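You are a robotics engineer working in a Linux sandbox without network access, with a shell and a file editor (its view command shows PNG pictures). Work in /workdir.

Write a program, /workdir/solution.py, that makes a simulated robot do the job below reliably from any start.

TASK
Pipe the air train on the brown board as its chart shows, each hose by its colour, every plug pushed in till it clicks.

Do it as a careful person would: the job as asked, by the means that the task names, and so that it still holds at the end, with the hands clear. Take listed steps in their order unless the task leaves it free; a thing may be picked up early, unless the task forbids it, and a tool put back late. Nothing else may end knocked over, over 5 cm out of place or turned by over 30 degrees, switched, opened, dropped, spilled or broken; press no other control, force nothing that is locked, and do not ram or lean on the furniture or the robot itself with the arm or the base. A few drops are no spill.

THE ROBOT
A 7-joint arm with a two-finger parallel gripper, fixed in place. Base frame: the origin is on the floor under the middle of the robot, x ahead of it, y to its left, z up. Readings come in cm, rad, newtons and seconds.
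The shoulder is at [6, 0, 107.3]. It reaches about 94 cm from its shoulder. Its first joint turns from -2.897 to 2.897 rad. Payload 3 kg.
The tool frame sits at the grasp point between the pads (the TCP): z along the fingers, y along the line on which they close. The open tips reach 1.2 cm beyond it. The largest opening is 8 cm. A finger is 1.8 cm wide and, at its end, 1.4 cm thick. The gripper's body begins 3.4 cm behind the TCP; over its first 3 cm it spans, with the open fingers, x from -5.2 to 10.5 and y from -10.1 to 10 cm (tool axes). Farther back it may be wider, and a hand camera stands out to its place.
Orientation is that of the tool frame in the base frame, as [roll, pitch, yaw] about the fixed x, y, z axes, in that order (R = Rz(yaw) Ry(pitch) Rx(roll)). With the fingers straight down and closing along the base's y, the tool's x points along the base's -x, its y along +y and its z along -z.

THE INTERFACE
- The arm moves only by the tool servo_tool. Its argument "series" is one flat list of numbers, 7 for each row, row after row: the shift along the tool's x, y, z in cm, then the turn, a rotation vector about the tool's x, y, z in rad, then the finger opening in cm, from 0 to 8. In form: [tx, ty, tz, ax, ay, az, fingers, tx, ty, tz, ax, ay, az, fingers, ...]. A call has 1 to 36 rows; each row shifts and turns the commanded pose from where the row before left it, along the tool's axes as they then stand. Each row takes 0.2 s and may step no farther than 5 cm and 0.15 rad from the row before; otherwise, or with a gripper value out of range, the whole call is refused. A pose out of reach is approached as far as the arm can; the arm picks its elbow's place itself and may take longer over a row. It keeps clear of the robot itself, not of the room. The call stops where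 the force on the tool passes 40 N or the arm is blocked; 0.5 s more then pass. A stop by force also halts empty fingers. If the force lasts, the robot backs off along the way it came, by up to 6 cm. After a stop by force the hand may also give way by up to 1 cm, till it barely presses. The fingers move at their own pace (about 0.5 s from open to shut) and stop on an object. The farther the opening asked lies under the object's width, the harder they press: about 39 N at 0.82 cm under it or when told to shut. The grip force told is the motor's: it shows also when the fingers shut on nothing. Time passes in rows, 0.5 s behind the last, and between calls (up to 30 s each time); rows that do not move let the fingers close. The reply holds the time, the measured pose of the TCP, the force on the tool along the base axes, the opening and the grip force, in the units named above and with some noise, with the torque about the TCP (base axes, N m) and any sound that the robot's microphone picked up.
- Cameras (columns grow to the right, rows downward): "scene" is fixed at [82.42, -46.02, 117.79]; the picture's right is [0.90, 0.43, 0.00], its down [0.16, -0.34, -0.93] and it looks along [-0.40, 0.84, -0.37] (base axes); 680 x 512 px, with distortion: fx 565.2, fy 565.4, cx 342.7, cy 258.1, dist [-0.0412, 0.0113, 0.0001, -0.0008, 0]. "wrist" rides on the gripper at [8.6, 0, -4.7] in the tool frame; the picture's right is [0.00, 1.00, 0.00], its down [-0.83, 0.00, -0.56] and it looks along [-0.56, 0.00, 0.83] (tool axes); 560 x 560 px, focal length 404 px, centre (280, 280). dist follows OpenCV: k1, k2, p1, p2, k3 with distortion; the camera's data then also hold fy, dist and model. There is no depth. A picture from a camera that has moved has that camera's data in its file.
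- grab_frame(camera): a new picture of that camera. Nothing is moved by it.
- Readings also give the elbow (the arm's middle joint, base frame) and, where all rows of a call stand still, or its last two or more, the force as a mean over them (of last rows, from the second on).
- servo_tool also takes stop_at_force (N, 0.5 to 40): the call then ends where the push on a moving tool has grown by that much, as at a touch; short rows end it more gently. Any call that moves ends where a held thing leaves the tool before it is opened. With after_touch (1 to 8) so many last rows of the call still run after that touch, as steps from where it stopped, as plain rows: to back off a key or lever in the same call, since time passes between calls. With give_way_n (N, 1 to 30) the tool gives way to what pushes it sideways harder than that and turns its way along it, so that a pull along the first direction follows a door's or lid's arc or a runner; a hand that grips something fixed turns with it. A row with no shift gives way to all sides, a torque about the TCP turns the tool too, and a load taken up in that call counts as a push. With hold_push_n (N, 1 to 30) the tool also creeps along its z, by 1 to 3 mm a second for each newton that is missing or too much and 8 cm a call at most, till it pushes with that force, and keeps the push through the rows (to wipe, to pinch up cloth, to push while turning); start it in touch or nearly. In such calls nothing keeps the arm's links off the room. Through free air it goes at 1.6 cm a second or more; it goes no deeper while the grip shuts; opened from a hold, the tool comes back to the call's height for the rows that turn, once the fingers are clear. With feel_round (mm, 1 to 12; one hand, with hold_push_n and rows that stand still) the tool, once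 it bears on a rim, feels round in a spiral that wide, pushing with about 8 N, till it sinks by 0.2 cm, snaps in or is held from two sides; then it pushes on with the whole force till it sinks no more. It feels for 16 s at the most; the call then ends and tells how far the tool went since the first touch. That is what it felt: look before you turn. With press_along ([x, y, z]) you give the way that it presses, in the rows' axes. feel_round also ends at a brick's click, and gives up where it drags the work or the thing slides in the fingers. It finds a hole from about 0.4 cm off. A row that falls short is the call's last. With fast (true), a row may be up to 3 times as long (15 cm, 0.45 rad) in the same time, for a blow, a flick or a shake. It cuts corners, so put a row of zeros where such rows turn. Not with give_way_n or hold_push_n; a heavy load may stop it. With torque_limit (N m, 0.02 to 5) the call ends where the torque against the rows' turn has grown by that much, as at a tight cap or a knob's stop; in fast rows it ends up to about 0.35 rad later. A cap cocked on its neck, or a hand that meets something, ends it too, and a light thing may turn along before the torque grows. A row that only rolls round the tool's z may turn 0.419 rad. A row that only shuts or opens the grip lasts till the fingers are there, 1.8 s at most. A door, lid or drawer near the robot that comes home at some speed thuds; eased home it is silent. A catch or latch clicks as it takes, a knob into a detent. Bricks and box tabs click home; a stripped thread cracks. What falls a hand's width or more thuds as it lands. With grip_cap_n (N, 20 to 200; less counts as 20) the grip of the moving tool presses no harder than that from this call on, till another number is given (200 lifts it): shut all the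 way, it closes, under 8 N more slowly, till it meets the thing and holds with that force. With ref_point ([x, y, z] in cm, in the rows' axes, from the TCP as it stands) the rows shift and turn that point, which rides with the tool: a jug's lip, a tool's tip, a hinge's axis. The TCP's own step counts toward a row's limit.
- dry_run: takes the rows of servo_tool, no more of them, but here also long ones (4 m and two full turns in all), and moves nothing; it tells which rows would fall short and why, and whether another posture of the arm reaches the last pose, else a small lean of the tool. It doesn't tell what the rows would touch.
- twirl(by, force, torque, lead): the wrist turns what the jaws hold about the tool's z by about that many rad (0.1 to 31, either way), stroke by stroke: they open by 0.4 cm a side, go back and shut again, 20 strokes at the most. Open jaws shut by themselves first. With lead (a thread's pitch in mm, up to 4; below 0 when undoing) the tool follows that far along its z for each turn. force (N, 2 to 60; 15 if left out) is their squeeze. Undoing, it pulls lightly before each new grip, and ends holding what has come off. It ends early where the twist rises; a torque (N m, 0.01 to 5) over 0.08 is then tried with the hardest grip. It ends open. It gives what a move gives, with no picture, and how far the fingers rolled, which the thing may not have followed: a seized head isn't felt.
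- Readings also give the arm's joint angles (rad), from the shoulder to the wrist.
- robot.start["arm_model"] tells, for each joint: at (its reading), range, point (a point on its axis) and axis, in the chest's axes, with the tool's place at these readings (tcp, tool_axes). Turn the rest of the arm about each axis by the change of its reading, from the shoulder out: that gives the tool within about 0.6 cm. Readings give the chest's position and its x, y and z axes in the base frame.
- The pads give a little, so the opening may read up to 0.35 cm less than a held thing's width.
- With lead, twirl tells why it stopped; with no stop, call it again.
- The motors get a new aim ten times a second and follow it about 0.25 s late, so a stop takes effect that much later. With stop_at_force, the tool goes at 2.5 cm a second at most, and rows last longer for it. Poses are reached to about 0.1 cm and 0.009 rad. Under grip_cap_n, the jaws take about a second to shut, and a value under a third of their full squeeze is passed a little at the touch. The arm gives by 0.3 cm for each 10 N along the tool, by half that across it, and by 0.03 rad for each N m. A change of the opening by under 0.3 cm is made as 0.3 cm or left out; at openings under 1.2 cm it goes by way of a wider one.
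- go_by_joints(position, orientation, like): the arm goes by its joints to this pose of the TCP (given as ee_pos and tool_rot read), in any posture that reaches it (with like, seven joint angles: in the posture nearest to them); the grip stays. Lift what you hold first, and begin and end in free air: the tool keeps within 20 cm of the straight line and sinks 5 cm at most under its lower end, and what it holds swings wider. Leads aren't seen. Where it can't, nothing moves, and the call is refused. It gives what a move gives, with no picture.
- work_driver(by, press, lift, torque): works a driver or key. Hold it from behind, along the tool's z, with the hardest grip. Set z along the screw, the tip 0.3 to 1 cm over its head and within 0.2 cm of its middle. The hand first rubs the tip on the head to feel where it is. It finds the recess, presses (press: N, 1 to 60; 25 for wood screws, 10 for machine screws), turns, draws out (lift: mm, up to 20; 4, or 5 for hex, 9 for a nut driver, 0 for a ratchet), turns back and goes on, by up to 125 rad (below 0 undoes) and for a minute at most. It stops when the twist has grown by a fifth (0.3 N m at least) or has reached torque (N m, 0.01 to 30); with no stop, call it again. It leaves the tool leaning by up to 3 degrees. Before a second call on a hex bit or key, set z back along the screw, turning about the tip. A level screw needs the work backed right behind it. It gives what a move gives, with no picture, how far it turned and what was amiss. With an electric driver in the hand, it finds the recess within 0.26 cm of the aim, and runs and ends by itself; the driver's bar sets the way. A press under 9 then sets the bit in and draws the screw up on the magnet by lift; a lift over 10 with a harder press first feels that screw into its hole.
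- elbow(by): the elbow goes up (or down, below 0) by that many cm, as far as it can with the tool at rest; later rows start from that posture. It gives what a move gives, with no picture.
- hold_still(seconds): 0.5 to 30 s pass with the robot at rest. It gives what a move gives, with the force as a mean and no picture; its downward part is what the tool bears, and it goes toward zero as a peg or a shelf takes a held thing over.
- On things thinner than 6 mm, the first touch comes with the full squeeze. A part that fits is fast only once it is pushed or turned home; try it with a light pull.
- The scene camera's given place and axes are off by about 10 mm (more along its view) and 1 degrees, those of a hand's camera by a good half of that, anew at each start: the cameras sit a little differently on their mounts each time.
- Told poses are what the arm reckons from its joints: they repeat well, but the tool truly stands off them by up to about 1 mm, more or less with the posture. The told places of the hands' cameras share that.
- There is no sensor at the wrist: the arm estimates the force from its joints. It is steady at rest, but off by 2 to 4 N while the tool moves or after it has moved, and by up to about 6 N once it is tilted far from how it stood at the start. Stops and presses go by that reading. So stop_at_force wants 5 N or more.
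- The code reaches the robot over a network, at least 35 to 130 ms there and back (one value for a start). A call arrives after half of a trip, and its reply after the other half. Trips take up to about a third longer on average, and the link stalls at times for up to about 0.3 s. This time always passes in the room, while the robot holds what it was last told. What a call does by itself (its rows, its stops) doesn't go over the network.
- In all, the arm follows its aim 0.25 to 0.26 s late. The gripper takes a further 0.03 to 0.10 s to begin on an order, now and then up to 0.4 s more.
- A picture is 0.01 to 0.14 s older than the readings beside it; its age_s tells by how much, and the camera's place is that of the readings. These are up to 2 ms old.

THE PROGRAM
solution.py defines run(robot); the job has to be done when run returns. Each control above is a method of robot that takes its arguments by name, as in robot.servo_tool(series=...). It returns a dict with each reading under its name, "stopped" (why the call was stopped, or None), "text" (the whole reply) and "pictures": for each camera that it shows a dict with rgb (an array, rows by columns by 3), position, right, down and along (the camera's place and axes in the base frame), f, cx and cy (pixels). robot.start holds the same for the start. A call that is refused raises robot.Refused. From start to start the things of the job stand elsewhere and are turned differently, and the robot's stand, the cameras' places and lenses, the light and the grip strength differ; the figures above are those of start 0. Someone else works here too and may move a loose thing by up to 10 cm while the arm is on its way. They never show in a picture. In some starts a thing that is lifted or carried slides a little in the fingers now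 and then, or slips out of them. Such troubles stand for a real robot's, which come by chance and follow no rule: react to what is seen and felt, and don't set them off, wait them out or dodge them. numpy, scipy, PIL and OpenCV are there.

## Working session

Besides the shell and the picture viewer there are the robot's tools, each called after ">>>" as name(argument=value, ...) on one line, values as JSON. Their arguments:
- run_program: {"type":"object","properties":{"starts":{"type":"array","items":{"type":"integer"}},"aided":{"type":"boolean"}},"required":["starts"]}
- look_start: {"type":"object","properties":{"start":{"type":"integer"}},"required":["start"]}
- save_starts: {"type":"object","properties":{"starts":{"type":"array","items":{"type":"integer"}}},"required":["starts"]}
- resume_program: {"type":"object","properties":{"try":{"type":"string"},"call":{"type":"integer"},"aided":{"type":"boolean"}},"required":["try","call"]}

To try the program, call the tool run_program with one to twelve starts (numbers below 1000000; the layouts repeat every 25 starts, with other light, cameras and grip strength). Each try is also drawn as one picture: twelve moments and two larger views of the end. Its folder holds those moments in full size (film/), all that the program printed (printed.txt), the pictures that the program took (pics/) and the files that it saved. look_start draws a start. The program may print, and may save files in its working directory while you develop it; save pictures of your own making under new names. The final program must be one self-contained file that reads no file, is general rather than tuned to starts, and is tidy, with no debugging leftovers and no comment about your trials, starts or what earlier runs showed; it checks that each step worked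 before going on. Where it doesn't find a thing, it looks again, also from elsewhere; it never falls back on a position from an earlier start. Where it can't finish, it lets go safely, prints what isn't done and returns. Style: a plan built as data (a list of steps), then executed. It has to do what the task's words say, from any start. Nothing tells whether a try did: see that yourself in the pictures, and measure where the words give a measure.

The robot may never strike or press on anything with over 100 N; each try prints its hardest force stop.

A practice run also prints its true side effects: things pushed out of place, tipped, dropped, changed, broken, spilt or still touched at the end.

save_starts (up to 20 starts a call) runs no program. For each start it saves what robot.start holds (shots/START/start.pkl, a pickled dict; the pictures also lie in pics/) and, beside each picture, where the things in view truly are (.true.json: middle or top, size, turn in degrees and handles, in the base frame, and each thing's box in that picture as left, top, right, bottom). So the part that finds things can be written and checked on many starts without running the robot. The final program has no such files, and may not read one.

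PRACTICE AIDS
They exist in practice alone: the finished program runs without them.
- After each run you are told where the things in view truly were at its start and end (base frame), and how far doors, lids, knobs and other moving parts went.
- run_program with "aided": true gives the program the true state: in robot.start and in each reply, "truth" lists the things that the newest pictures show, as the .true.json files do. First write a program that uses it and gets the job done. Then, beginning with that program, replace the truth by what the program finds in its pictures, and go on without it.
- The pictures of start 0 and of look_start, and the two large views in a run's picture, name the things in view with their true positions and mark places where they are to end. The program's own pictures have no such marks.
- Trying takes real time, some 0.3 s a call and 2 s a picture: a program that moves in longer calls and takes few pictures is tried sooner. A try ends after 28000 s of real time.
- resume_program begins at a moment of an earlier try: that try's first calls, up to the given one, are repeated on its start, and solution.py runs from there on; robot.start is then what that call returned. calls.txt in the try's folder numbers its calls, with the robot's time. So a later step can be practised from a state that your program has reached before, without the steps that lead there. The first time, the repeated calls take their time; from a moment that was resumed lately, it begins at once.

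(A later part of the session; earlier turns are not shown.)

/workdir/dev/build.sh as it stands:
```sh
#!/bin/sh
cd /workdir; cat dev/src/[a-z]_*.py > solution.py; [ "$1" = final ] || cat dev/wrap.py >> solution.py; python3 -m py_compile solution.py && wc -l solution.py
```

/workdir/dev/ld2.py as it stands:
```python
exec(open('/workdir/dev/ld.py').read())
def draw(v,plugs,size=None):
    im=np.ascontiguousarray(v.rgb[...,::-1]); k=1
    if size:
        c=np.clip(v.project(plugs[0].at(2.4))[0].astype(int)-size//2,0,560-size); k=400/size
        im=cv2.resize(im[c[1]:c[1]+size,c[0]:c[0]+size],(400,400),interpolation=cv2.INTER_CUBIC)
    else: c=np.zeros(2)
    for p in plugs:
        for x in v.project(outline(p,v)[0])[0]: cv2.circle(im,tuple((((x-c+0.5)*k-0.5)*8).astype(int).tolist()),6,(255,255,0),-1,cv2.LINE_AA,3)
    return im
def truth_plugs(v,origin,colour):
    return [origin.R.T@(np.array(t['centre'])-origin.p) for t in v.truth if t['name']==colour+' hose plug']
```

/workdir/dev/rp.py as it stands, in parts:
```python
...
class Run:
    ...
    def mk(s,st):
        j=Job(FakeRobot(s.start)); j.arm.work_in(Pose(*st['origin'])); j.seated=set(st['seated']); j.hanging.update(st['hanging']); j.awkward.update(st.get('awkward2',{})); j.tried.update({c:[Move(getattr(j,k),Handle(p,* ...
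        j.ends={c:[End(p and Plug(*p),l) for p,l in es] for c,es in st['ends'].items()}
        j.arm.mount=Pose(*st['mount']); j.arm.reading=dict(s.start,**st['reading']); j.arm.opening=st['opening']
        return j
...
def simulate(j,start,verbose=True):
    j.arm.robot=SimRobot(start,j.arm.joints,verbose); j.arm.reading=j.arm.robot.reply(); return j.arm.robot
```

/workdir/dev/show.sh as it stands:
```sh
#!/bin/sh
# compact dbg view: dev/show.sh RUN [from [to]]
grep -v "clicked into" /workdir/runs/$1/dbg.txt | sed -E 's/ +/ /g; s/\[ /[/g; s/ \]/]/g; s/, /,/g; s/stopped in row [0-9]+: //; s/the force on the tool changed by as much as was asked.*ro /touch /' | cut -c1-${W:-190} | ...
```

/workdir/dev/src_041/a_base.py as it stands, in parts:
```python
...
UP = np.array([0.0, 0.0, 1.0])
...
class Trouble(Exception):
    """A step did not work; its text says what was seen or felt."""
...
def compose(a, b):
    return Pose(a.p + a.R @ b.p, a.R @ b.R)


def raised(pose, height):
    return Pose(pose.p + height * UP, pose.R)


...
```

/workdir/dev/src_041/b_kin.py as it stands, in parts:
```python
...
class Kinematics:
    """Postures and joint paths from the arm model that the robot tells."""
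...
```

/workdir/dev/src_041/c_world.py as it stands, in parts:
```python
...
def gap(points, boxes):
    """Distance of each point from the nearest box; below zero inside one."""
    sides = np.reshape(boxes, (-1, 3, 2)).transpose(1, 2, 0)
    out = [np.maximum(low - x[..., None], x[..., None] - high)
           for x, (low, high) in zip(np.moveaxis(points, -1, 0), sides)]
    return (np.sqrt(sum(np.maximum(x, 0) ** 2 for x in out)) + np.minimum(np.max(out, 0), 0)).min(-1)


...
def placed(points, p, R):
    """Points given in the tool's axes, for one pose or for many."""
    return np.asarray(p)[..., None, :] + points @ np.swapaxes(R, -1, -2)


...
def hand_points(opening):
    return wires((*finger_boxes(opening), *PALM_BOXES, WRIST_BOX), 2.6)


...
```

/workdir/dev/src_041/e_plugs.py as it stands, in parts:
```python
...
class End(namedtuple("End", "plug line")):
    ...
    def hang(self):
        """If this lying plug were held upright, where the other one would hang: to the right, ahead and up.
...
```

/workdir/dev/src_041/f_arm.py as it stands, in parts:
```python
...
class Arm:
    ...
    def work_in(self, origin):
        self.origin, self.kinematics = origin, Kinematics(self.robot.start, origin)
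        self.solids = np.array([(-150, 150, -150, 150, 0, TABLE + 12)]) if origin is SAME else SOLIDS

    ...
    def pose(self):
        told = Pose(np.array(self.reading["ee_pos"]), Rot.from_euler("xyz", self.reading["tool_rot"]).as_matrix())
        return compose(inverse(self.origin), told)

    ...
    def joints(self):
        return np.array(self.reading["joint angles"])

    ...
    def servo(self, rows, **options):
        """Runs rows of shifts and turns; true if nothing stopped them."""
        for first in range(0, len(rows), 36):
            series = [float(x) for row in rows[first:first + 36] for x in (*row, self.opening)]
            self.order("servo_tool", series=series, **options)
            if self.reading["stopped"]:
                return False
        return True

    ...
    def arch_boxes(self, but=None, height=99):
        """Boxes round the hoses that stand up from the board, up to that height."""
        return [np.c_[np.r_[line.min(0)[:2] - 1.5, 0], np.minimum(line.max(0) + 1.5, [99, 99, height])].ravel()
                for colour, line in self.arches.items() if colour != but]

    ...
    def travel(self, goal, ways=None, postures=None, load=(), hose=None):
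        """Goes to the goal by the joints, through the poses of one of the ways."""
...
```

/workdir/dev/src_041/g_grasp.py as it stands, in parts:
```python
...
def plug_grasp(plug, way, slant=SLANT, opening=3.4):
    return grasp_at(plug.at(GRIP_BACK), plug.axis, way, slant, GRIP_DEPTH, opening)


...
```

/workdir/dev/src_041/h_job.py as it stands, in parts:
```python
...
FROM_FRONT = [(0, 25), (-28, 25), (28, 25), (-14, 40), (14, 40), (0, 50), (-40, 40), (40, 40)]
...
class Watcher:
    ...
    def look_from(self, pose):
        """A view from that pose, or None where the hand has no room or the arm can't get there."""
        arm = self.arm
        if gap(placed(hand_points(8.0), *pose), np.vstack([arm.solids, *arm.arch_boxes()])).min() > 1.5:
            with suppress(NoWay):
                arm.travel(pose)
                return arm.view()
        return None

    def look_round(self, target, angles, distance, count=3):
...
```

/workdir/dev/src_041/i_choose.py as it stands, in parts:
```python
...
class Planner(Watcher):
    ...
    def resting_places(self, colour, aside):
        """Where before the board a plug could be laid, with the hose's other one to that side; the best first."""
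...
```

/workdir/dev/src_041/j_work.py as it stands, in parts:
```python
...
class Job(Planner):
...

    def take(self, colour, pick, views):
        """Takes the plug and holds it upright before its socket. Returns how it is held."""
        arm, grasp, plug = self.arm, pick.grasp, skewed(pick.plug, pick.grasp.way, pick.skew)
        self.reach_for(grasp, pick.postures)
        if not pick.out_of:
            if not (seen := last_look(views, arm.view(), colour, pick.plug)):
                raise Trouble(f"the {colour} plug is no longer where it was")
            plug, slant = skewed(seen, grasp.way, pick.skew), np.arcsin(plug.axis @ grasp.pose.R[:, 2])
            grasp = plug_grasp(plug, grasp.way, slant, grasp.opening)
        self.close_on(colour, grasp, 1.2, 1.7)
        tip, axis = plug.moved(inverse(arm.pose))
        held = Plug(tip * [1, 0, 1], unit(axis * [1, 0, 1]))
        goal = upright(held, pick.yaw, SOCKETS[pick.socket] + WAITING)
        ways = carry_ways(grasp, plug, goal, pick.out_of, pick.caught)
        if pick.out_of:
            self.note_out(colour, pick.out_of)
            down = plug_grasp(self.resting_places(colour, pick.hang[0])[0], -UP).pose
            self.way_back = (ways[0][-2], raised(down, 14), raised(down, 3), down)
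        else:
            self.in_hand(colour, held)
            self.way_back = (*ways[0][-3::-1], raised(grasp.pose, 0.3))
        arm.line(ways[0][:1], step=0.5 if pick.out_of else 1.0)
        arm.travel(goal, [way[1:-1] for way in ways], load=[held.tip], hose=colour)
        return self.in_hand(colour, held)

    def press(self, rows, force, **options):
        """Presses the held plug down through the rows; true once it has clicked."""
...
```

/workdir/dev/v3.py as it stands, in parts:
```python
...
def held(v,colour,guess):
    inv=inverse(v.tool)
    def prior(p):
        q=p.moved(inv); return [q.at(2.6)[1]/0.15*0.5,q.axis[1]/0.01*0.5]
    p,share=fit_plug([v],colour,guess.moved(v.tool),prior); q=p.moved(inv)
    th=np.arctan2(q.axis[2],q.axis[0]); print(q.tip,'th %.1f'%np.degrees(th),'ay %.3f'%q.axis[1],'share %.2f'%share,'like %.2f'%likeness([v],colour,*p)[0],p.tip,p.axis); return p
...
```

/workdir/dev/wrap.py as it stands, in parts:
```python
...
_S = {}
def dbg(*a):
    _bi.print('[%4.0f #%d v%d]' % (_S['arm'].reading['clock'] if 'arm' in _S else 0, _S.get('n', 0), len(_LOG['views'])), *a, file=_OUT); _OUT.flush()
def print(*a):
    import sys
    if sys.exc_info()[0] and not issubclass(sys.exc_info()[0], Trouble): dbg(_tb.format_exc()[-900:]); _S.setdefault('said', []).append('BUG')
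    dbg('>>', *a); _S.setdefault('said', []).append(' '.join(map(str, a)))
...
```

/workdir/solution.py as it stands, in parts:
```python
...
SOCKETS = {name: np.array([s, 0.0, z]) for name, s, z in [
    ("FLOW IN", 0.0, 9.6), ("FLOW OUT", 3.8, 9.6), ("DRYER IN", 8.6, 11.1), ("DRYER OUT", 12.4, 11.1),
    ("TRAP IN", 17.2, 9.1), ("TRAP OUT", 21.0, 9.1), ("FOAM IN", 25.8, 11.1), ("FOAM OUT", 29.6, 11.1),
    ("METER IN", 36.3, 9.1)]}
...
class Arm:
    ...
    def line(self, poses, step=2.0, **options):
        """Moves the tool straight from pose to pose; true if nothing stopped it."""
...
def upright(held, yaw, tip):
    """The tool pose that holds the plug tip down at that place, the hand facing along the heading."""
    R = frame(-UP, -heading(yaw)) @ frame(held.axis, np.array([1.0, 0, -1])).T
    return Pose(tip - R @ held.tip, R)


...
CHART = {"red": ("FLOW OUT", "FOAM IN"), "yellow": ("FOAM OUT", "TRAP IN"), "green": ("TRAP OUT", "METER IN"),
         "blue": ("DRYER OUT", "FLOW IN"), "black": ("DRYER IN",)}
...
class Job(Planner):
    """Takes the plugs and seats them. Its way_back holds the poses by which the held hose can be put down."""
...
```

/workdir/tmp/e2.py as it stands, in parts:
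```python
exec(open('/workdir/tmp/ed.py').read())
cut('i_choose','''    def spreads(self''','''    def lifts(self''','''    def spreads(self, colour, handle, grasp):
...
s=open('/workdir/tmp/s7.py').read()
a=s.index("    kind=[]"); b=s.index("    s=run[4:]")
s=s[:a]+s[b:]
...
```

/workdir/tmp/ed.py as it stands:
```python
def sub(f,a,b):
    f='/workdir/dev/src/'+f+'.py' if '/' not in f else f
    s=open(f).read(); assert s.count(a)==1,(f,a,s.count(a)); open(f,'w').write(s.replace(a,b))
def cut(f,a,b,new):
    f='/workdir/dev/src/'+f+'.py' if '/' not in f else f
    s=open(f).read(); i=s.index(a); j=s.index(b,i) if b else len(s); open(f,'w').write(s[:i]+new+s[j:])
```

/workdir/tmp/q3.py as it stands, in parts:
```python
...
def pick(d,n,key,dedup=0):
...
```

View /workdir/runs/046_start604/film.png

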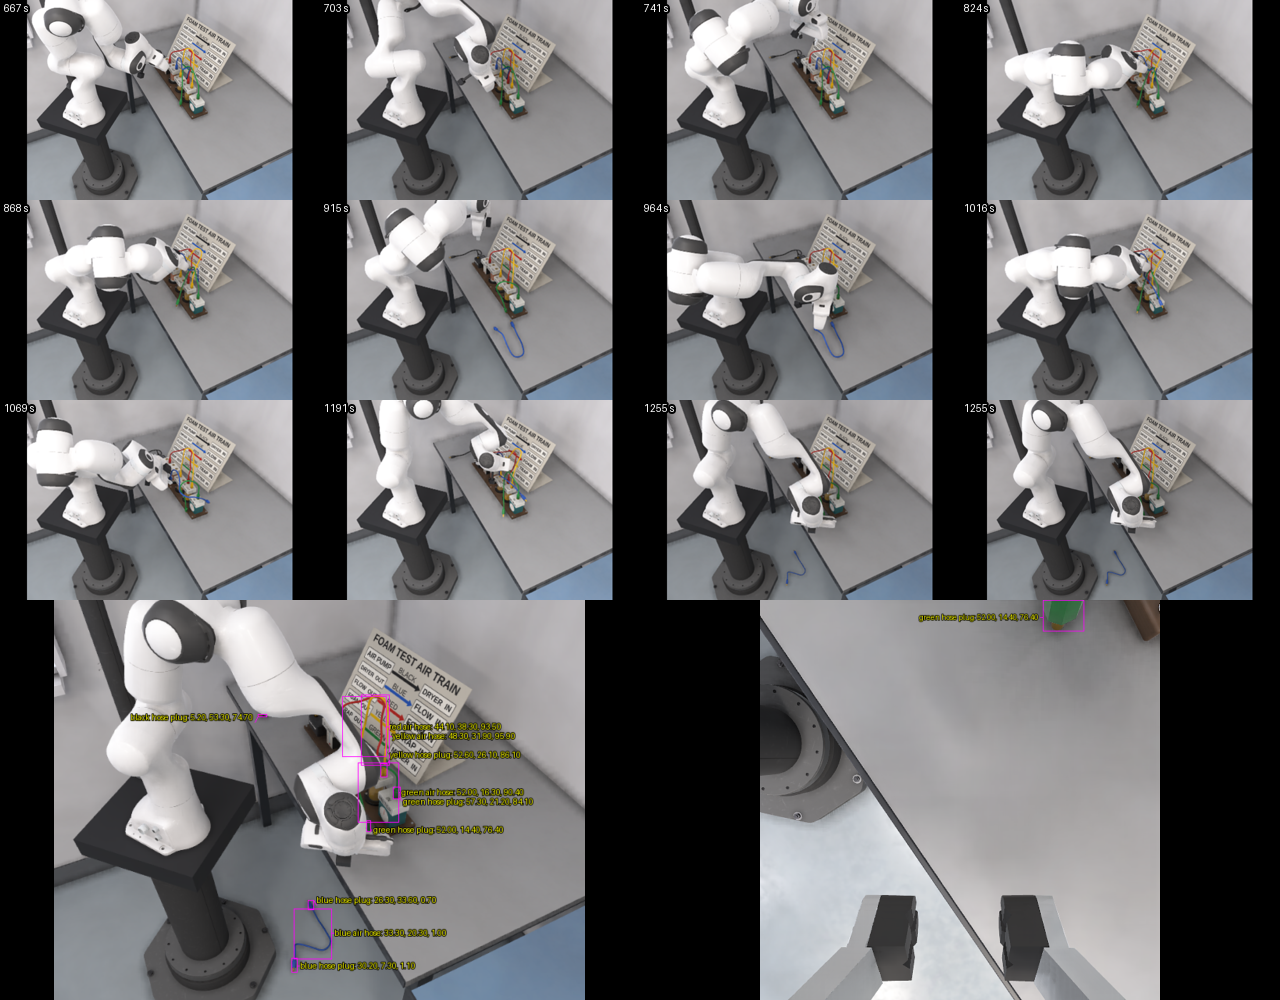

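```bash
cd /workdir && cat > tmp/e.py <<'E'
exec(open('/workdir/tmp/ed.py').read())
sub('f_arm','''        self.origin, self.kinematics = origin, Kinematics(self.robot.start, origin)
''','''        self.origin, self.kinematics, self.jams = origin, Kinematics(self.robot.start, origin), []
''')
sub('f_arm','''            if self.reading["stopped"]:
                raise Trouble(f"a move ended early''','''            if self.reading["stopped"]:
                self.jams.append(self.pose.p)
                raise Trouble(f"a move ended early''')
sub('h_job','''        """A view from that pose, or None where the hand has no room or the arm can't get there."""
        arm = self.arm
        if gap(placed(hand_points(8.0), *pose), np.vstack([arm.solids, *arm.arch_boxes()])).min() > 1.5:
''','''        """A view from that pose; None where the hand has no room, or the arm can't get there or has jammed nearby."""
        arm = self.arm
        room = gap(placed(hand_points(8.0), *pose), np.vstack([arm.solids, *arm.arch_boxes()])).min()
        if room > 1.5 and all(np.linalg.norm(pose.p - jam) > 8 for jam in arm.jams):
''')
sub('j_work','''    def take(self, colour, pick, views):
''','''    def way_down(self, colour, hang):
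        """Key poses that lay a hose which hangs from the hand along the board, where it won't slide off the table."""
        down = plug_grasp(self.resting_places(colour, hang[0])[0], -UP).pose
        return raised(down, 14), raised(down, 3), down

    def take(self, colour, pick, views):
''')
sub('j_work','''            down = plug_grasp(self.resting_places(colour, pick.hang[0])[0], -UP).pose
            self.way_back = (ways[0][-2], raised(down, 14), raised(down, 3), down)
''','''            self.way_back = (ways[0][-2], *self.way_down(colour, pick.hang))
''')
sub('j_work','''        arm.travel(goal, [way[1:-1] for way in ways], load=[held.tip], hose=colour)
        return self.in_hand''','''        arm.travel(goal, [way[1:-1] for way in ways], load=[held.tip], hose=colour)
        if pick.hang is not None and not pick.out_of:
            self.way_back = (ways[0][-2], *self.way_down(colour, pick.hang))
        return self.in_hand''')
E
python tmp/e.py && dev/build.sh final && python tmp/lint.py; cat > tmp/t.py <<'E'
exec(open('/workdir/dev/rp.py').read())
import time
R=Run('042_start404')
ev=[e for e in R.log['events'] if e[0]=='located']
for e in ev[:1]+ev[2:3]+ev[-3:-2]:
    j=R.mk(e[3]); t=time.process_time(); p=j.resting_places(e[1],5)[0]; print(e[1],p.tip,p.axis,'%.1fs'%(time.process_time()-t))
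# the look poses with and without a jam
for jam in (False,True):
    j=R.mk(ev[-3][3]); simulate(j,R.start,False)
    o=j.arm.origin
    if jam: j.arm.jams.append(o.R.T@(np.array([31.31,28.66,92.12])-o.p))
    j.arm.view=lambda: (compose(o,j.arm.pose).p.round(1),j.arm.joints.round(2))
    print(jam,*j.look_round(np.array([7.55,-3.5,8.0]),FROM_FRONT,27),sep='\n  ')
E
python tmp/t.py
```

```text
1968 solution.py
red [ 10.  -15.    1.1] [1. 0. 0.] 1.4s
yellow [ 25.  -15.    1.1] [1. 0. 0.] 1.4s
green [40.  -9.   1.1] [-1.  0.  0.] 1.4s
False
  (array([26.8, 31.4, 92.2]), array([-1.86,  0.25,  2.6 ,  2.84, -1.81,  0.1 ,  1.72]))
  (array([20.6, 34.9, 93.9]), array([ 0.89, -0.37,  0.35,  2.9 , -0.89,  0.39,  1.74]))
  (array([31.4, 28.7, 92.2]), array([ 1.83, -0.46, -1.44,  2.87, -1.46,  0.03,  0.5 ]))
True
  (array([20.6, 34.9, 93.9]), array([ 0.86, -0.37,  0.38,  2.9 , -0.87,  0.39,  1.73]))
  (array([25.1, 33.4, 97.3]), array([ 1.37, -0.45, -0.34,  2.85, -0.57,  0.54,  0.96]))
  (array([28.7, 33.3, 99. ]), array([ 1.04, -0.37, -0.06,  2.72, -0.07,  0.7 ,  0.24]))
```

```bash
cd /workdir && cat > dev/inject.py <<'E'

_ph = Job.push_home
def _fail(s, colour, held, socket, yaw):
    second = bool(s.seated & set(CHART[colour]))
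    chosen = list(CHART)[int(abs(s.arm.origin.p[0]) * 1000) % 4]
    done = _S.setdefault('failed', set())
    if (colour, second) not in done and (not second or colour == chosen):
        done.add((colour, second))
        s.arm.line([upright(held, yaw, SOCKETS[socket] + shift) for shift in ([0, -4, 1.5], [0, 0, 1.4])], step=1.0)
        dbg('INJECT', colour, second, 'down', s.way_back[-1].p)
        raise Trouble('X')
    return _ph(s, colour, held, socket, yaw)
Job.push_home = _fail
_said = print
def print(*a):
    (dbg if str(a[0]).endswith(': X') else _said)(*a)
E
dev/build.sh && cat dev/inject.py >> solution.py && python -m py_compile solution.py
```

```text
2068 solution.py
```

>>> run_program(starts=[700,701,704,706,707,710,713,717,719,722], aided=true)

```text
start 700: the program ran to its end; ended at 2640 s after 1792 calls; force stops 6, the hardest at 55 N; side effects: at blue a on the floor; at blue b on the floor; picture: runs/047_start700/film.png
truly, at the start (base frame, cm): blue air hose middle [80.5, 24.2, 74.5]; blue hose plug middle [71.1, 16.7, 74.8], turned 25.0 degrees; blue hose plug middle [69.5, 22.2, 74.7], turned -93.0 degrees; red air hose middle [25.3, 37.2, 74.4]; red hose plug middle [35.7, 31.5, 74.7], turned 43.0 degrees; red hose plug middle [32.0, 28.3, 74.7], turned 42.0 degrees; yellow air hose middle [50.7, 21.1, 74.4]; yellow hose plug middle [39.4, 24.6, 74.7], turned -125.0 degrees; yellow hose plug middle [42.4, 28.4, 74.7], turned -127.0 degrees; green air hose middle [73.0, 17.6, 75.2]; green hose plug middle [72.5, 6.1, 74.8], turned -1.0 degrees; green hose plug middle [68.9, 8.0, 74.9], turned -17.0 degrees; black air hose middle [23.8, 64.0, 76.9]; black hose plug middle [12.1, 59.5, 74.7], turned -55.0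 degrees
truly, at the end (base frame, cm): blue air hose middle [38.1, 2.6, 2.0]; blue hose plug middle [51.8, 6.6, 0.8], turned 60.0 degrees; red air hose middle [46.2, 41.4, 95.0]; red hose plug middle [53.4, 32.3, 86.1], turned 92.0 degrees; red hose plug middle [37.9, 47.8, 84.6], turned 64.0 degrees; yellow air hose middle [51.1, 35.0, 95.9]; yellow hose plug middle [56.1, 29.6, 86.1], turned 94.0 degrees; yellow hose plug middle [47.4, 38.3, 84.1], turned 100.0 degrees; green air hose middle [57.7, 27.4, 89.0]; green hose plug middle [50.1, 35.6, 84.1], turned 148.0 degrees; green hose plug middle [60.8, 24.8, 84.1], turned 3.0 degrees; black air hose middle [35.1, 53.0, 92.3]; black hose plug middle [41.3, 44.4, 86.1], turned 50.0 degrees
: the blue hose is not to be seen | check the blue hose: the blue hose is not to be seen | check the blue hose: the blue hose is not to be seen | check the blue hose: the blue hose is not to be seen | check the blue hose: the blue hose is not to be seen | not done: blue in DRYER OUT, blue in FLOW IN

start 701: the program ran to its end; ended at 1957 s after 1333 calls; force stops 0; side effects: none; picture: runs/047_start701/film.png
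truly, at the start (base frame, cm): blue air hose middle [69.4, 10.8, 74.4]; blue hose plug middle [61.3, 1.9, 74.7], turned -63.0 degrees; blue hose plug middle [59.4, 6.4, 74.7], turned -59.0 degrees; red air hose middle [20.3, 52.0, 74.4]; red hose plug middle [29.2, 44.2, 74.7], turned 31.0 degrees; red hose plug middle [24.9, 41.9, 74.7], turned 30.0 degrees; yellow air hose middle [45.7, 27.4, 74.4]; yellow hose plug middle [34.9, 30.9, 74.7], turned -118.0 degrees; yellow hose plug middle [37.3, 35.1, 74.7], turned -129.0 degrees; green air hose middle [71.6, 14.2, 74.9]; green hose plug middle [69.9, 2.1, 74.8], turned 69.0 degrees; green hose plug middle [64.1, 5.9, 74.8], turned 61.0 degrees; black air hose middle [21.0, 64.0, 76.9]; black hose plug middle [7.5, 59.9, 74.7], turned -56.0 degrees
truly, at the end (base frame, cm): blue air hose middle [39.1, 47.2, 96.2]; blue hose plug middle [44.0, 41.7, 86.1], turned 92.0 degrees; blue hose plug middle [35.2, 50.5, 84.6], turned 90.0 degrees; red air hose middle [46.7, 41.3, 94.2]; red hose plug middle [37.9, 47.8, 84.6], turned -6.0 degrees; red hose plug middle [53.4, 32.3, 86.1], turned -3.0 degrees; yellow air hose middle [52.7, 35.4, 95.8]; yellow hose plug middle [56.1, 29.6, 86.1], turned 95.0 degrees; yellow hose plug middle [47.4, 38.3, 84.1], turned 98.0 degrees; green air hose middle [53.5, 33.2, 89.2]; green hose plug middle [50.1, 35.6, 84.1], turned 80.0 degrees; green hose plug middle [60.9, 24.8, 84.1], turned 40.0 degrees; black air hose middle [33.3, 52.5, 92.8]; black hose plug middle [41.3, 44.4, 86.1], turned 6.0 degrees
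pipe the green hose: the open hand stopped short of its grasp | pipe the green hose: the green plug doesn't stand in METER IN | press on the plug in FOAM IN: the fingers closed to 1.74 cm | all nine plugs are in

start 704: the program ran to its end; ended at 1906 s after 1202 calls; force stops 3, the hardest at 149 N; side effects: none; picture: runs/047_start704/film.png
truly, at the start (base frame, cm): blue air hose middle [66.5, 9.2, 74.6]; blue hose plug middle [56.6, 2.5, 74.8], turned -49.0 degrees; blue hose plug middle [55.7, 7.5, 74.8], turned -68.0 degrees; red air hose middle [21.4, 43.4, 74.4]; red hose plug middle [28.2, 33.5, 74.7], turned 5.0 degrees; red hose plug middle [23.4, 32.7, 74.7], turned 10.0 degrees; yellow air hose middle [44.5, 21.1, 74.4]; yellow hose plug middle [33.5, 25.2, 74.7], turned -129.0 degrees; yellow hose plug middle [36.5, 29.0, 74.7], turned -133.0 degrees; green air hose middle [70.6, 2.4, 75.0]; green hose plug middle [68.4, -8.6, 75.0], turned 154.0 degrees; green hose plug middle [66.6, -7.6, 74.8], turned 159.0 degrees; black air hose middle [18.2, 59.2, 76.9]; black hose plug middle [5.2, 53.3, 74.7], turned -68.0 degrees
truly, at the end (base frame, cm): blue air hose middle [36.3, 40.5, 94.8]; blue hose plug middle [40.4, 38.2, 86.1], turned -69.0 degrees; blue hose plug middle [31.7, 47.0, 84.6], turned -5.0 degrees; red air hose middle [42.3, 36.9, 95.0]; red hose plug middle [34.4, 44.3, 84.6], turned -121.0 degrees; red hose plug middle [49.9, 28.7, 86.1], turned -86.0 degrees; yellow air hose middle [48.1, 31.5, 95.9]; yellow hose plug middle [52.6, 26.0, 86.1], turned 94.0 degrees; yellow hose plug middle [43.8, 34.8, 84.1], turned 99.0 degrees; green air hose middle [52.2, 26.5, 94.7]; green hose plug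 middle [46.5, 32.1, 84.1], turned -92.0 degrees; green hose plug middle [57.3, 21.3, 84.1], turned -87.0 degrees; black air hose middle [26.1, 46.2, 90.5]; black hose plug middle [37.7, 40.9, 86.1], turned 48.0 degrees
d its limit at 45 N (the readings are from after the stop); the commanded pose is now the measured one) | pipe the blue hose: a move ended early (the force on the tool passed its limit at 43 N (the readings are from after the stop); the commanded pose is now the measured one) | all nine plugs are in

start 706: the program ran to its end; ended at 1363 s after 907 calls; force stops 0; side effects: none; picture: runs/047_start706/film.png
truly, at the start (base frame, cm): blue air hose middle [75.1, 15.5, 74.4]; blue hose plug middle [72.6, 4.6, 74.8], turned -95.0 degrees; blue hose plug middle [68.2, 6.4, 74.8], turned -101.0 degrees; red air hose middle [31.5, 33.8, 74.4]; red hose plug middle [40.8, 26.4, 74.7], turned 34.0 degrees; red hose plug middle [36.6, 23.9, 74.7], turned 32.0 degrees; yellow air hose middle [62.5, 7.6, 74.4]; yellow hose plug middle [53.1, 13.1, 74.7], turned -122.0 degrees; yellow hose plug middle [56.0, 17.1, 74.7], turned 116.0 degrees; green air hose middle [79.1, 7.6, 74.4]; green hose plug middle [80.1, -4.2, 74.7], turned -14.0 degrees; green hose plug middle [75.4, -2.8, 74.7], turned -13.0 degrees; black air hose middle [30.1, 56.8, 76.9]; black hose plug middle [18.0, 52.1, 74.7], turned -56.0 degrees
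truly, at the end (base frame, cm): blue air hose middle [45.6, 38.6, 95.5]; blue hose plug middle [42.3, 43.4, 84.6], turned -5.0 degrees; blue hose plug middle [51.0, 34.7, 86.1], turned 1.0 degrees; red air hose middle [54.0, 34.4, 94.8]; red hose plug middle [60.5, 25.2, 86.1], turned 94.0 degrees; red hose plug middle [45.0, 40.7, 84.6], turned 75.0 degrees; yellow air hose middle [60.1, 28.0, 95.1]; yellow hose plug middle [54.5, 31.3, 84.1], turned -113.0 degrees; yellow hose plug middle [63.2, 22.5, 86.1], turned 43.0 degrees; green air hose middle [62.6, 23.8, 94.7]; green hose plug middle [67.9, 17.8, 84.1], turned 94.0 degrees; green hose plug middle [57.1, 28.5, 84.1], turned 92.0 degrees; black air hose middle [39.6, 44.4, 92.6]; black hose plug middle [48.3, 37.3, 86.1], turned 24.0 degrees
all nine plugs are in

start 707: the program ran to its end; ended at 1386 s after 927 calls; force stops 0; side effects: none; picture: runs/047_start707/film.png
truly, at the start (base frame, cm): blue air hose middle [80.5, 16.8, 74.6]; blue hose plug middle [71.3, 9.3, 74.8], turned 28.0 degrees; blue hose plug middle [70.0, 13.6, 74.8], turned 29.0 degrees; red air hose middle [28.3, 45.0, 74.4]; red hose plug middle [35.8, 35.5, 74.7], turned 3.0 degrees; red hose plug middle [31.0, 34.9, 74.7], turned 8.0 degrees; yellow air hose middle [45.5, 18.4, 74.4]; yellow hose plug middle [35.9, 25.4, 74.7], turned -145.0 degrees; yellow hose plug middle [40.0, 28.1, 74.7], turned -145.0 degrees; green air hose middle [77.5, 12.0, 74.7]; green hose plug middle [77.3, 0.2, 74.8], turned -11.0 degrees; green hose plug middle [72.4, 2.0, 74.8], turned -17.0 degrees; black air hose middle [24.3, 60.5, 77.0]; black hose plug middle [10.2, 56.8, 74.7], turned -59.0 degrees
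truly, at the end (base frame, cm): blue air hose middle [42.8, 43.6, 96.2]; blue hose plug middle [47.5, 38.2, 86.1], turned 93.0 degrees; blue hose plug middle [38.8, 46.9, 84.6], turned 94.0 degrees; red air hose middle [50.2, 38.5, 94.3]; red hose plug middle [57.0, 28.7, 86.1], turned 96.0 degrees; red hose plug middle [41.5, 44.3, 84.6], turned 89.0 degrees; yellow air hose middle [54.9, 31.7, 95.9]; yellow hose plug middle [59.7, 26.0, 86.1], turned 94.0 degrees; yellow hose plug middle [50.9, 34.8, 84.1], turned 94.0 degrees; green air hose middle [59.2, 28.5, 94.0]; green hose plug middle [64.4, 21.3, 84.1], turned 134.0 degrees; green hose plug middle [53.6, 32.1, 84.1], turned 75.0 degrees; black air hose middle [36.7, 48.9, 92.9]; black hose plug middle [44.8, 40.9, 86.1], turned 20.0 degrees
all nine plugs are in

start 710: the program ran to its end; ended at 1550 s after 1043 calls; force stops 0; side effects: none; picture: runs/047_start710/film.png
truly, at the start (base frame, cm): blue air hose middle [69.2, 18.7, 74.4]; blue hose plug middle [61.9, 9.4, 74.7], turned -57.0 degrees; blue hose plug middle [59.4, 13.6, 74.8], turned -158.0 degrees; red air hose middle [21.3, 40.1, 74.4]; red hose plug middle [31.3, 33.8, 74.7], turned 40.0 degrees; red hose plug middle [27.4, 30.8, 74.7], turned 39.0 degrees; yellow air hose middle [51.2, 14.7, 74.4]; yellow hose plug middle [40.7, 17.6, 74.7], turned -108.0 degrees; yellow hose plug middle [42.5, 22.2, 74.7], turned -149.0 degrees; green air hose middle [66.5, 7.6, 74.4]; green hose plug middle [61.5, -3.2, 74.7], turned -44.0 degrees; green hose plug middle [58.1, 0.3, 74.7], turned -45.0 degrees; black air hose middle [18.7, 60.8, 76.9]; black hose plug middle [4.9, 57.9, 74.7], turned -66.0 degrees
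truly, at the end (base frame, cm): blue air hose middle [36.0, 43.9, 96.2]; blue hose plug middle [40.4, 38.2, 86.1], turned 93.0 degrees; blue hose plug middle [31.7, 46.9, 84.6], turned 80.0 degrees; red air hose middle [43.8, 37.9, 94.5]; red hose plug middle [34.4, 44.2, 84.6], turned -162.0 degrees; red hose plug middle [49.9, 28.7, 86.1], turned -168.0 degrees; yellow air hose middle [48.3, 32.0, 95.5]; yellow hose plug middle [43.8, 34.8, 84.1], turned 133.0 degrees; yellow hose plug middle [52.6, 26.0, 86.1], turned -89.0 degrees; green air hose middle [51.8, 28.2, 94.1]; green hose plug middle [57.3, 21.3, 84.1], turned 134.0 degrees; green hose plug middle [46.5, 32.1, 84.1], turned 78.0 degrees; black air hose middle [30.2, 49.2, 92.8]; black hose plug middle [37.7, 40.9, 86.1], turned 51.0 degrees
pipe the blue hose: a move ended early (stopped in row 2: the arm was blocked (arm near the robot's body); the commanded pose is now the measured one) | all nine plugs are in

start 713: the program ran to its end; ended at 1329 s after 896 calls; force stops 1, the hardest at 40 N; side effects: none; picture: runs/047_start713/film.png
truly, at the start (base frame, cm): blue air hose middle [76.6, -33.8, 74.5]; blue hose plug middle [64.5, -35.0, 74.8], turned -7.0 degrees; blue hose plug middle [66.6, -28.5, 74.7], turned -78.0 degrees; red air hose middle [54.6, 14.9, 74.4]; red hose plug middle [57.4, 3.4, 74.7], turned -4.0 degrees; red hose plug middle [52.6, 4.0, 74.7], turned -5.0 degrees; yellow air hose middle [50.3, -14.5, 74.4]; yellow hose plug middle [47.7, -2.9, 74.7], turned 174.0 degrees; yellow hose plug middle [52.6, -3.6, 74.7], turned 173.0 degrees; green air hose middle [65.2, -35.0, 74.4]; green hose plug middle [56.0, -42.3, 74.7], turned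 -75.0 degrees; green hose plug middle [54.4, -37.7, 74.7], turned -71.0 degrees; black air hose middle [66.0, 35.2, 76.9]; black hose plug middle [54.2, 43.3, 74.7], turned -109.0 degrees
truly, at the end (base frame, cm): blue air hose middle [66.0, 10.7, 96.2]; blue hose plug middle [65.6, 3.4, 86.1], turned 48.0 degrees; blue hose plug middle [65.6, 15.8, 84.6], turned 45.0 degrees; red air hose middle [66.7, 1.2, 95.0]; red hose plug middle [65.6, -10.0, 86.1], turned -40.0 degrees; red hose plug middle [65.6, 12.0, 84.6], turned -49.0 degrees; yellow air hose middle [65.8, -6.4, 95.9]; yellow hose plug middle [65.6, -13.8, 86.1], turned 49.0 degrees; yellow hose plug middle [65.6, -1.4, 84.1], turned 48.0 degrees; green air hose middle [66.3, -12.2, 94.7]; green hose plug middle [65.6, -20.4, 84.1], turned 85.0 degrees; green hose plug middle [65.6, -5.2, 84.1], turned 10.0 degrees; black air hose middle [65.8, 18.5, 92.7]; black hose plug middle [65.6, 7.2, 86.1], turned -39.0 degrees
all nine plugs are in

start 717: the program ran to its end; ended at 2081 s after 1511 calls; force stops 3, the hardest at 58 N; side effects: none; picture: runs/047_start717/film.png
truly, at the start (base frame, cm): blue air hose middle [59.1, 18.6, 74.4]; blue hose plug middle [52.9, 8.5, 74.7], turned -50.0 degrees; blue hose plug middle [50.5, 11.8, 74.7], turned -47.0 degrees; red air hose middle [20.3, 46.2, 74.4]; red hose plug middle [28.2, 37.0, 74.7], turned 5.0 degrees; red hose plug middle [23.4, 36.2, 74.7], turned 10.0 degrees; yellow air hose middle [44.0, 16.3, 74.4]; yellow hose plug middle [34.4, 22.1, 74.7], turned -142.0 degrees; yellow hose plug middle [38.2, 25.1, 74.7], turned -138.0 degrees; green air hose middle [68.7, 13.3, 74.4]; green hose plug middle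 [67.2, 1.5, 74.7], turned -26.0 degrees; green hose plug middle [62.9, 3.8, 74.7], turned -27.0 degrees; black air hose middle [15.8, 65.5, 76.9]; black hose plug middle [2.5, 64.4, 74.7], turned -56.0 degrees
truly, at the end (base frame, cm): blue air hose middle [33.6, 48.4, 95.1]; blue hose plug middle [28.2, 50.5, 84.6], turned 177.0 degrees; blue hose plug middle [36.9, 41.7, 86.1], turned 63.0 degrees; red air hose middle [39.7, 42.2, 94.3]; red hose plug middle [46.4, 32.3, 86.1], turned 85.0 degrees; red hose plug middle [30.9, 47.8, 84.6], turned 103.0 degrees; yellow air hose middle [44.4, 34.9, 95.6]; yellow hose plug middle [49.1, 29.6, 86.1], turned 93.0 degrees; yellow hose plug middle [40.3, 38.3, 84.1], turned 81.0 degrees; green air hose middle [48.4, 30.8, 94.2]; green hose plug middle [53.8, 24.8, 84.1], turned 93.0 degrees; green hose plug middle [43.0, 35.6, 84.1], turned 50.0 degrees; black air hose middle [29.5, 53.0, 91.6]; black hose plug middle [34.2, 44.4, 86.1], turned 8.0 degrees
blue hose: a move ended early (the force on the tool passed its limit at 58 N (the readings are from after the stop); the commanded pose is now the measured one) | pipe the blue hose: the blue plug doesn't stand in DRYER OUT | pipe the blue hose: the fingers closed to 0.00 cm | all nine plugs are in

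start 719: the program ran to its end; ended at 1328 s after 885 calls; force stops 0; side effects: none; picture: runs/047_start719/film.png
truly, at the start (base frame, cm): blue air hose middle [65.1, -52.8, 74.4]; blue hose plug middle [56.1, -45.3, 74.7], turned 144.0 degrees; blue hose plug middle [58.2, -44.6, 74.7], turned -136.0 degrees; red air hose middle [55.2, 2.0, 74.4]; red hose plug middle [54.7, -9.9, 74.7], turned -20.0 degrees; red hose plug middle [50.2, -8.0, 74.7], turned -22.0 degrees; yellow air hose middle [55.6, -29.7, 74.4]; yellow hose plug middle [51.9, -18.5, 74.7], turned -180.0 degrees; yellow hose plug middle [56.8, -18.7, 74.7], turned 179.0 degrees; green air hose middle [59.6, -53.5, 75.0]; green hose plug middle [51.3, -61.0, 74.9], turned 51.0 degrees; green hose plug middle [50.2, -58.5, 74.8], turned -128.0 degrees; black air hose middle [67.6, 18.8, 76.9]; black hose plug middle [56.8, 26.1, 74.7], turned -109.0 degrees
truly, at the end (base frame, cm): blue air hose middle [66.5, -4.4, 96.2]; blue hose plug middle [65.6, -11.6, 86.1], turned 49.0 degrees; blue hose plug middle [65.6, 0.8, 84.6], turned 41.0 degrees; red air hose middle [66.9, -14.0, 94.9]; red hose plug middle [65.6, -25.0, 86.1], turned -35.0 degrees; red hose plug middle [65.6, -3.0, 84.6], turned -49.0 degrees; yellow air hose middle [65.7, -21.4, 95.9]; yellow hose plug middle [65.6, -28.8, 86.1], turned 50.0 degrees; yellow hose plug middle [65.6, -16.4, 84.1], turned 54.0 degrees; green air hose middle [65.1, -28.4, 94.3]; green hose plug middle [65.5, -20.2, 84.1], turned -146.0 degrees; green hose plug middle [65.6, -35.5, 84.1], turned -130.0 degrees; black air hose middle [66.5, 3.1, 92.6]; black hose plug middle [65.6, -7.8, 86.1], turned -12.0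 degrees
all nine plugs are in

start 722: the program ran to its end; ended at 1502 s after 995 calls; force stops 0; side effects: none; picture: runs/047_start722/film.png
truly, at the start (base frame, cm): blue air hose middle [73.7, 26.3, 74.4]; blue hose plug middle [66.4, 17.2, 74.7], turned -55.0 degrees; blue hose plug middle [65.3, 19.5, 74.7], turned -46.0 degrees; red air hose middle [21.5, 48.3, 74.4]; red hose plug middle [30.3, 40.3, 74.7], turned 30.0 degrees; red hose plug middle [26.0, 38.1, 74.7], turned 29.0 degrees; yellow air hose middle [43.2, 25.1, 74.4]; yellow hose plug middle [32.3, 29.6, 74.7], turned -131.0 degrees; yellow hose plug middle [35.6, 33.2, 74.7], turned -132.0 degrees; green air hose middle [73.4, 13.9, 74.4]; green hose plug middle [70.5, 2.4, 74.7], turned -31.0 degrees; green hose plug middle [66.5, 5.2, 74.7], turned -36.0 degrees; black air hose middle [22.3, 63.9, 76.9]; black hose plug middle [10.2, 58.9, 74.7], turned -52.0 degrees; air train chart middle [55.3, 62.5, 87.3], turned -56.0 degrees
truly, at the end (base frame, cm): blue air hose middle [39.5, 47.5, 96.1]; blue hose plug middle [44.0, 41.7, 86.1], turned 93.0 degrees; blue hose plug middle [35.2, 50.5, 84.6], turned 89.0 degrees; red air hose middle [47.1, 41.0, 94.7]; red hose plug middle [53.4, 32.3, 86.1], turned 44.0 degrees; red hose plug middle [37.9, 47.8, 84.6], turned -9.0 degrees; yellow air hose middle [51.0, 35.0, 95.9]; yellow hose plug middle [56.1, 29.6, 86.1], turned 93.0 degrees; yellow hose plug middle [47.4, 38.3, 84.1], turned 92.0 degrees; green air hose middle [55.7, 30.3, 94.5]; green hose plug middle [60.9, 24.8, 84.1], turned 94.0 degrees; green hose plug middle [50.0, 35.6, 84.1], turned 80.0 degrees; black air hose middle [33.9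, 52.7, 92.8]; black hose plug middle [41.3, 44.4, 86.1], turned 46.0 degrees
all nine plugs are in
```

```bash
cd /workdir && cp dev/final_041.py solution.py
```

```text
(no output)
```

```bash
cd /workdir && for s in 704 700 717; do echo "=== $s"; W=175 dev/show.sh 047_start$s | grep -v "refused\|held change\|not to be seen" | grep -B3 -A1 "passed its limit\|thud" | cut -c1-175; done
```

```text
=== 704
[957 #606 v103] located blue [100,101,102] (([22.4,-6.7,1.3],[-0.87,0.08,-0.49]),38,[-8.5,-11.1]) err [0.1] truth [[22.5,-6.7,1.3],[22.8,-2.5,3.6]]
[957 #606 v103] MOVE lifts arc 18.0 [34.7 -1.75 14.94] by [9.35 -8.38 -13.6] turn 142 4s
[972 #612 v103] other posture [0.67 0.01 -0.37 2.7 2.65 0.79 -3.24] [0.09 0.01 0.2 2.7 2.64 0.79 -3.24]
[982 #620 v104] ! go_by_joints [] the force on the tool passed its limit at 149 N (the readings are from after the stop); the commanded pose is [-3.7,4.5,1.9] w 0.49
[984 #620 v104] >> pipe the blue hose: a move ended early (the force on the tool passed its limit at 149 N (the readings are from after the stop); the commanded pose is now th
[1010 #637 v107] located blue [104,105,106] (([23.5,-6.6,1.4],[-0.86,0.07,-0.5]),38,np.False_) err [0.1] truth [[23.5,-6.6,1.3],[23.1,-0.8,4.4]]
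[1010 #637 v107] MOVE lifts arc 14.0 [33.93 -3.37 12.42] by [10.01 -6.75 -11.02] turn -128 4s
[1049 #658 v108] ! go_by_joints [] the force on the tool passed its limit at 45 N (the readings are from after the stop); the commanded pose is n [-3.6,8.5,5.7] w 0.53
[1050 #658 v108] >> pipe the blue hose: a move ended early (the force on the tool passed its limit at 45 N (the readings are from after the stop); the commanded pose is now th
[1082 #677 v111] located blue [108,109,110] (([21.1,-0.8,9.9],[-0.5,0.87,0.01]),16,[-5.8,-6.5]) err [0.1] truth [[21.1,-0.8,9.9],[23.8,-0.3,7.1]]
[1082 #677 v111] MOVE lifts arc 13.0 [31.95 -10.39 7.72] by [10.84 -4.61 -6.62] turn 49 3s
[1109 #692 v112] ! go_by_joints [] the force on the tool passed its limit at 43 N (the readings are from after the stop); the commanded pose is n [0.1,-0.9,-1.2] w 0.49
[1111 #692 v112] >> pipe the blue hose: a move ended early (the force on the tool passed its limit at 43 N (the readings are from after the stop); the commanded pose is now th
[1142 #713 v115] located blue [112,113,114] (([14.5,-9.7,1.1],[-0.6,-0.79,-0.15]),38,[7.2,-9.0]) (([21.7,-0.7,11.3],[-0.87,0.48,-0.08]),38,[7.2,-9.6]) err [0.2,0.2]
=== 700
[1502 #991 v183] located blue [180,181,182] (None,56,None) err [] truth [[31.9,-1.4,7.1],[0.1,-0.0,10.5]]
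[1502 #991 v183] RESEAT [18.31 -5.86 4.11] ('FLOW IN',array([0.,1.,0.]),array([18.31,-5.86,-6.49]),'FLOW IN','-10',array([17.25,-8.5 ,4.11])) 2s
[1522 #1003 v183] ! servo_tool ['heard: pop'] [1.3,0.2,-2.7] w 1.39
[1528 #1006 v183] ! go_by_joints [] the force on the tool passed its limit at 49 N (the readings are from after the stop); the commanded pose is n [19.7,-13.3,-25.4] w 1.39
[1529 #1006 v183] >> pipe the blue hose: a move ended early (the force on the tool passed its limit at 49 N (the readings are from after the stop); the commanded pose is now t
[1587 #1047 v192] located blue [189,190,191] (None,75,None) err [] truth [[32.0,-1.8,9.3],[23.3,-17.8,-5.0]]
[1587 #1047 v192] >> pipe the blue hose: the hand can't bring the blue hose to a better place
[1627 #1076 v201] located blue [198,199,200] (None,75,None) err [] truth [[32.0,-1.8,9.3],[23.3,-17.8,-5.0]]
[1627 #1076 v201] MOVE lifts arc 21.0 [31.35 -5.01 15.49] by [27.64 -5.55 -14.38] turn -172 3s
[1657 #1095 v202] ! servo_tool [] the force on the tool passed its limit at 43 N (the readings are from after the stop); the c [5.9,0.9,-12.0] w 0.49
[1659 #1096 v202] ! go_by_joints [] the force on the tool passed its limit at 55 N (the readings are from after the stop); the commanded pose is n [23.5,14.6,-24.0] w 0.49
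[1661 #1096 v202] >> pipe the blue hose: a move ended early (the force on the tool passed its limit at 55 N (the readings are from after the stop); the commanded pose is now t
[1661 #1097 v202] ! go_by_joints [] the force on the tool passed its limit at 40 N (the readings are from after the stop); the commanded pose is n [4.6,-1.2,-24.1] w 0.49
[1662 #1098 v202] ! servo_tool [] the force on the tool changed by as much as was asked; the commanded pose now lies on the r [-1.6,-1.0,5.0] w 0.49
[1717 #1136 v211] located blue [208,209,210] (([32.0,-1.9,9.6],[-0.06,0.26,-0.96]),38,np.False_) err [0.2] truth [[32.0,-2.1,9.7],[25.0,-17.8,-5.9]]
[1717 #1136 v211] MOVE lifts arc 8.0 [31.66 -8.25 14.9] by [21.12 -0.61 -13.77] turn 81 19s
[1756 #1149 v212] ! go_by_joints [] the force on the tool passed its limit at 46 N (the readings are from after the stop); the commanded pose is n [22.4,14.5,-22.3] w 0.49
[1757 #1149 v212] >> pipe the blue hose: a move ended early (the force on the tool passed its limit at 46 N (the readings are from after the stop); the commanded pose is now t
[1793 #1174 v218] located blue [215,216,217] (None,56,None) err [] truth [[32.1,-2.3,9.9],[26.7,-17.9,-6.8]]
[1793 #1174 v218] MOVE lifts arc 21.0 [31.73 -5.57 15.25] by [27.23 -5.1 -14.1] turn -163 3s
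[1810 #1183 v219] ! servo_tool [] the force on the tool passed its limit at 45 N (the readings are from after the stop); the c [0.1,-1.7,-3.1] w 0.49
[1837 #1197 v219] ! go_by_joints ['heard: thud,thud'] [1.2,0.1,0.2] w 7.99
[1975 #1307 v252] located black [249,250,251] (([-22.7,-9.9,0.7],[0.07,-1.0,0.02]),38,[8.5,-6.7]) err [0.2]
=== 717
[1228 #837 v132] located blue [129,130,131] (([13.5,2.7,12.1],[-0.14,0.23,-0.96]),38,np.False_) err [0.2]
[1228 #837 v132] pick [13.47 2.67 12.05] way [0.37 0.91 0.16] skew 0 slant 40 3.4 room 0.3 hose 1.46 FLOW IN 10 2s
[1242 #845 v132] other posture [1.36 0.02 -0.35 2.67 -2.47 0.52 -2.34] [1.66 0.02 -0.65 2.67 -2.48 0.52 -2.33]
[1256 #857 v134] ! go_by_joints ['heard: pop'] the force on the tool passed its limit at 58 N (the readings are from after the stop); the commanded pose is n [-3.6,-9.8,16.1] 
[1258 #857 v134] >> pipe the blue hose: a move ended early (the force on the tool passed its limit at 58 N (the readings are from after the stop); the commanded pose is now th
[1258 #858 v134] ! servo_tool [] the force on the tool passed its limit at 40 N (the readings are from after the stop); the c [-1.0,-5.3,6.6] w 0.52
[1259 #859 v134] ! go_by_joints [] the force on the tool passed its limit at 40 N (the readings are from after the stop); the commanded pose is n [1.1,-1.9,7.3] w 0.49
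[1260 #860 v134] ! servo_tool [] touch [2.0,-2.6,4.9] w 0.49
```

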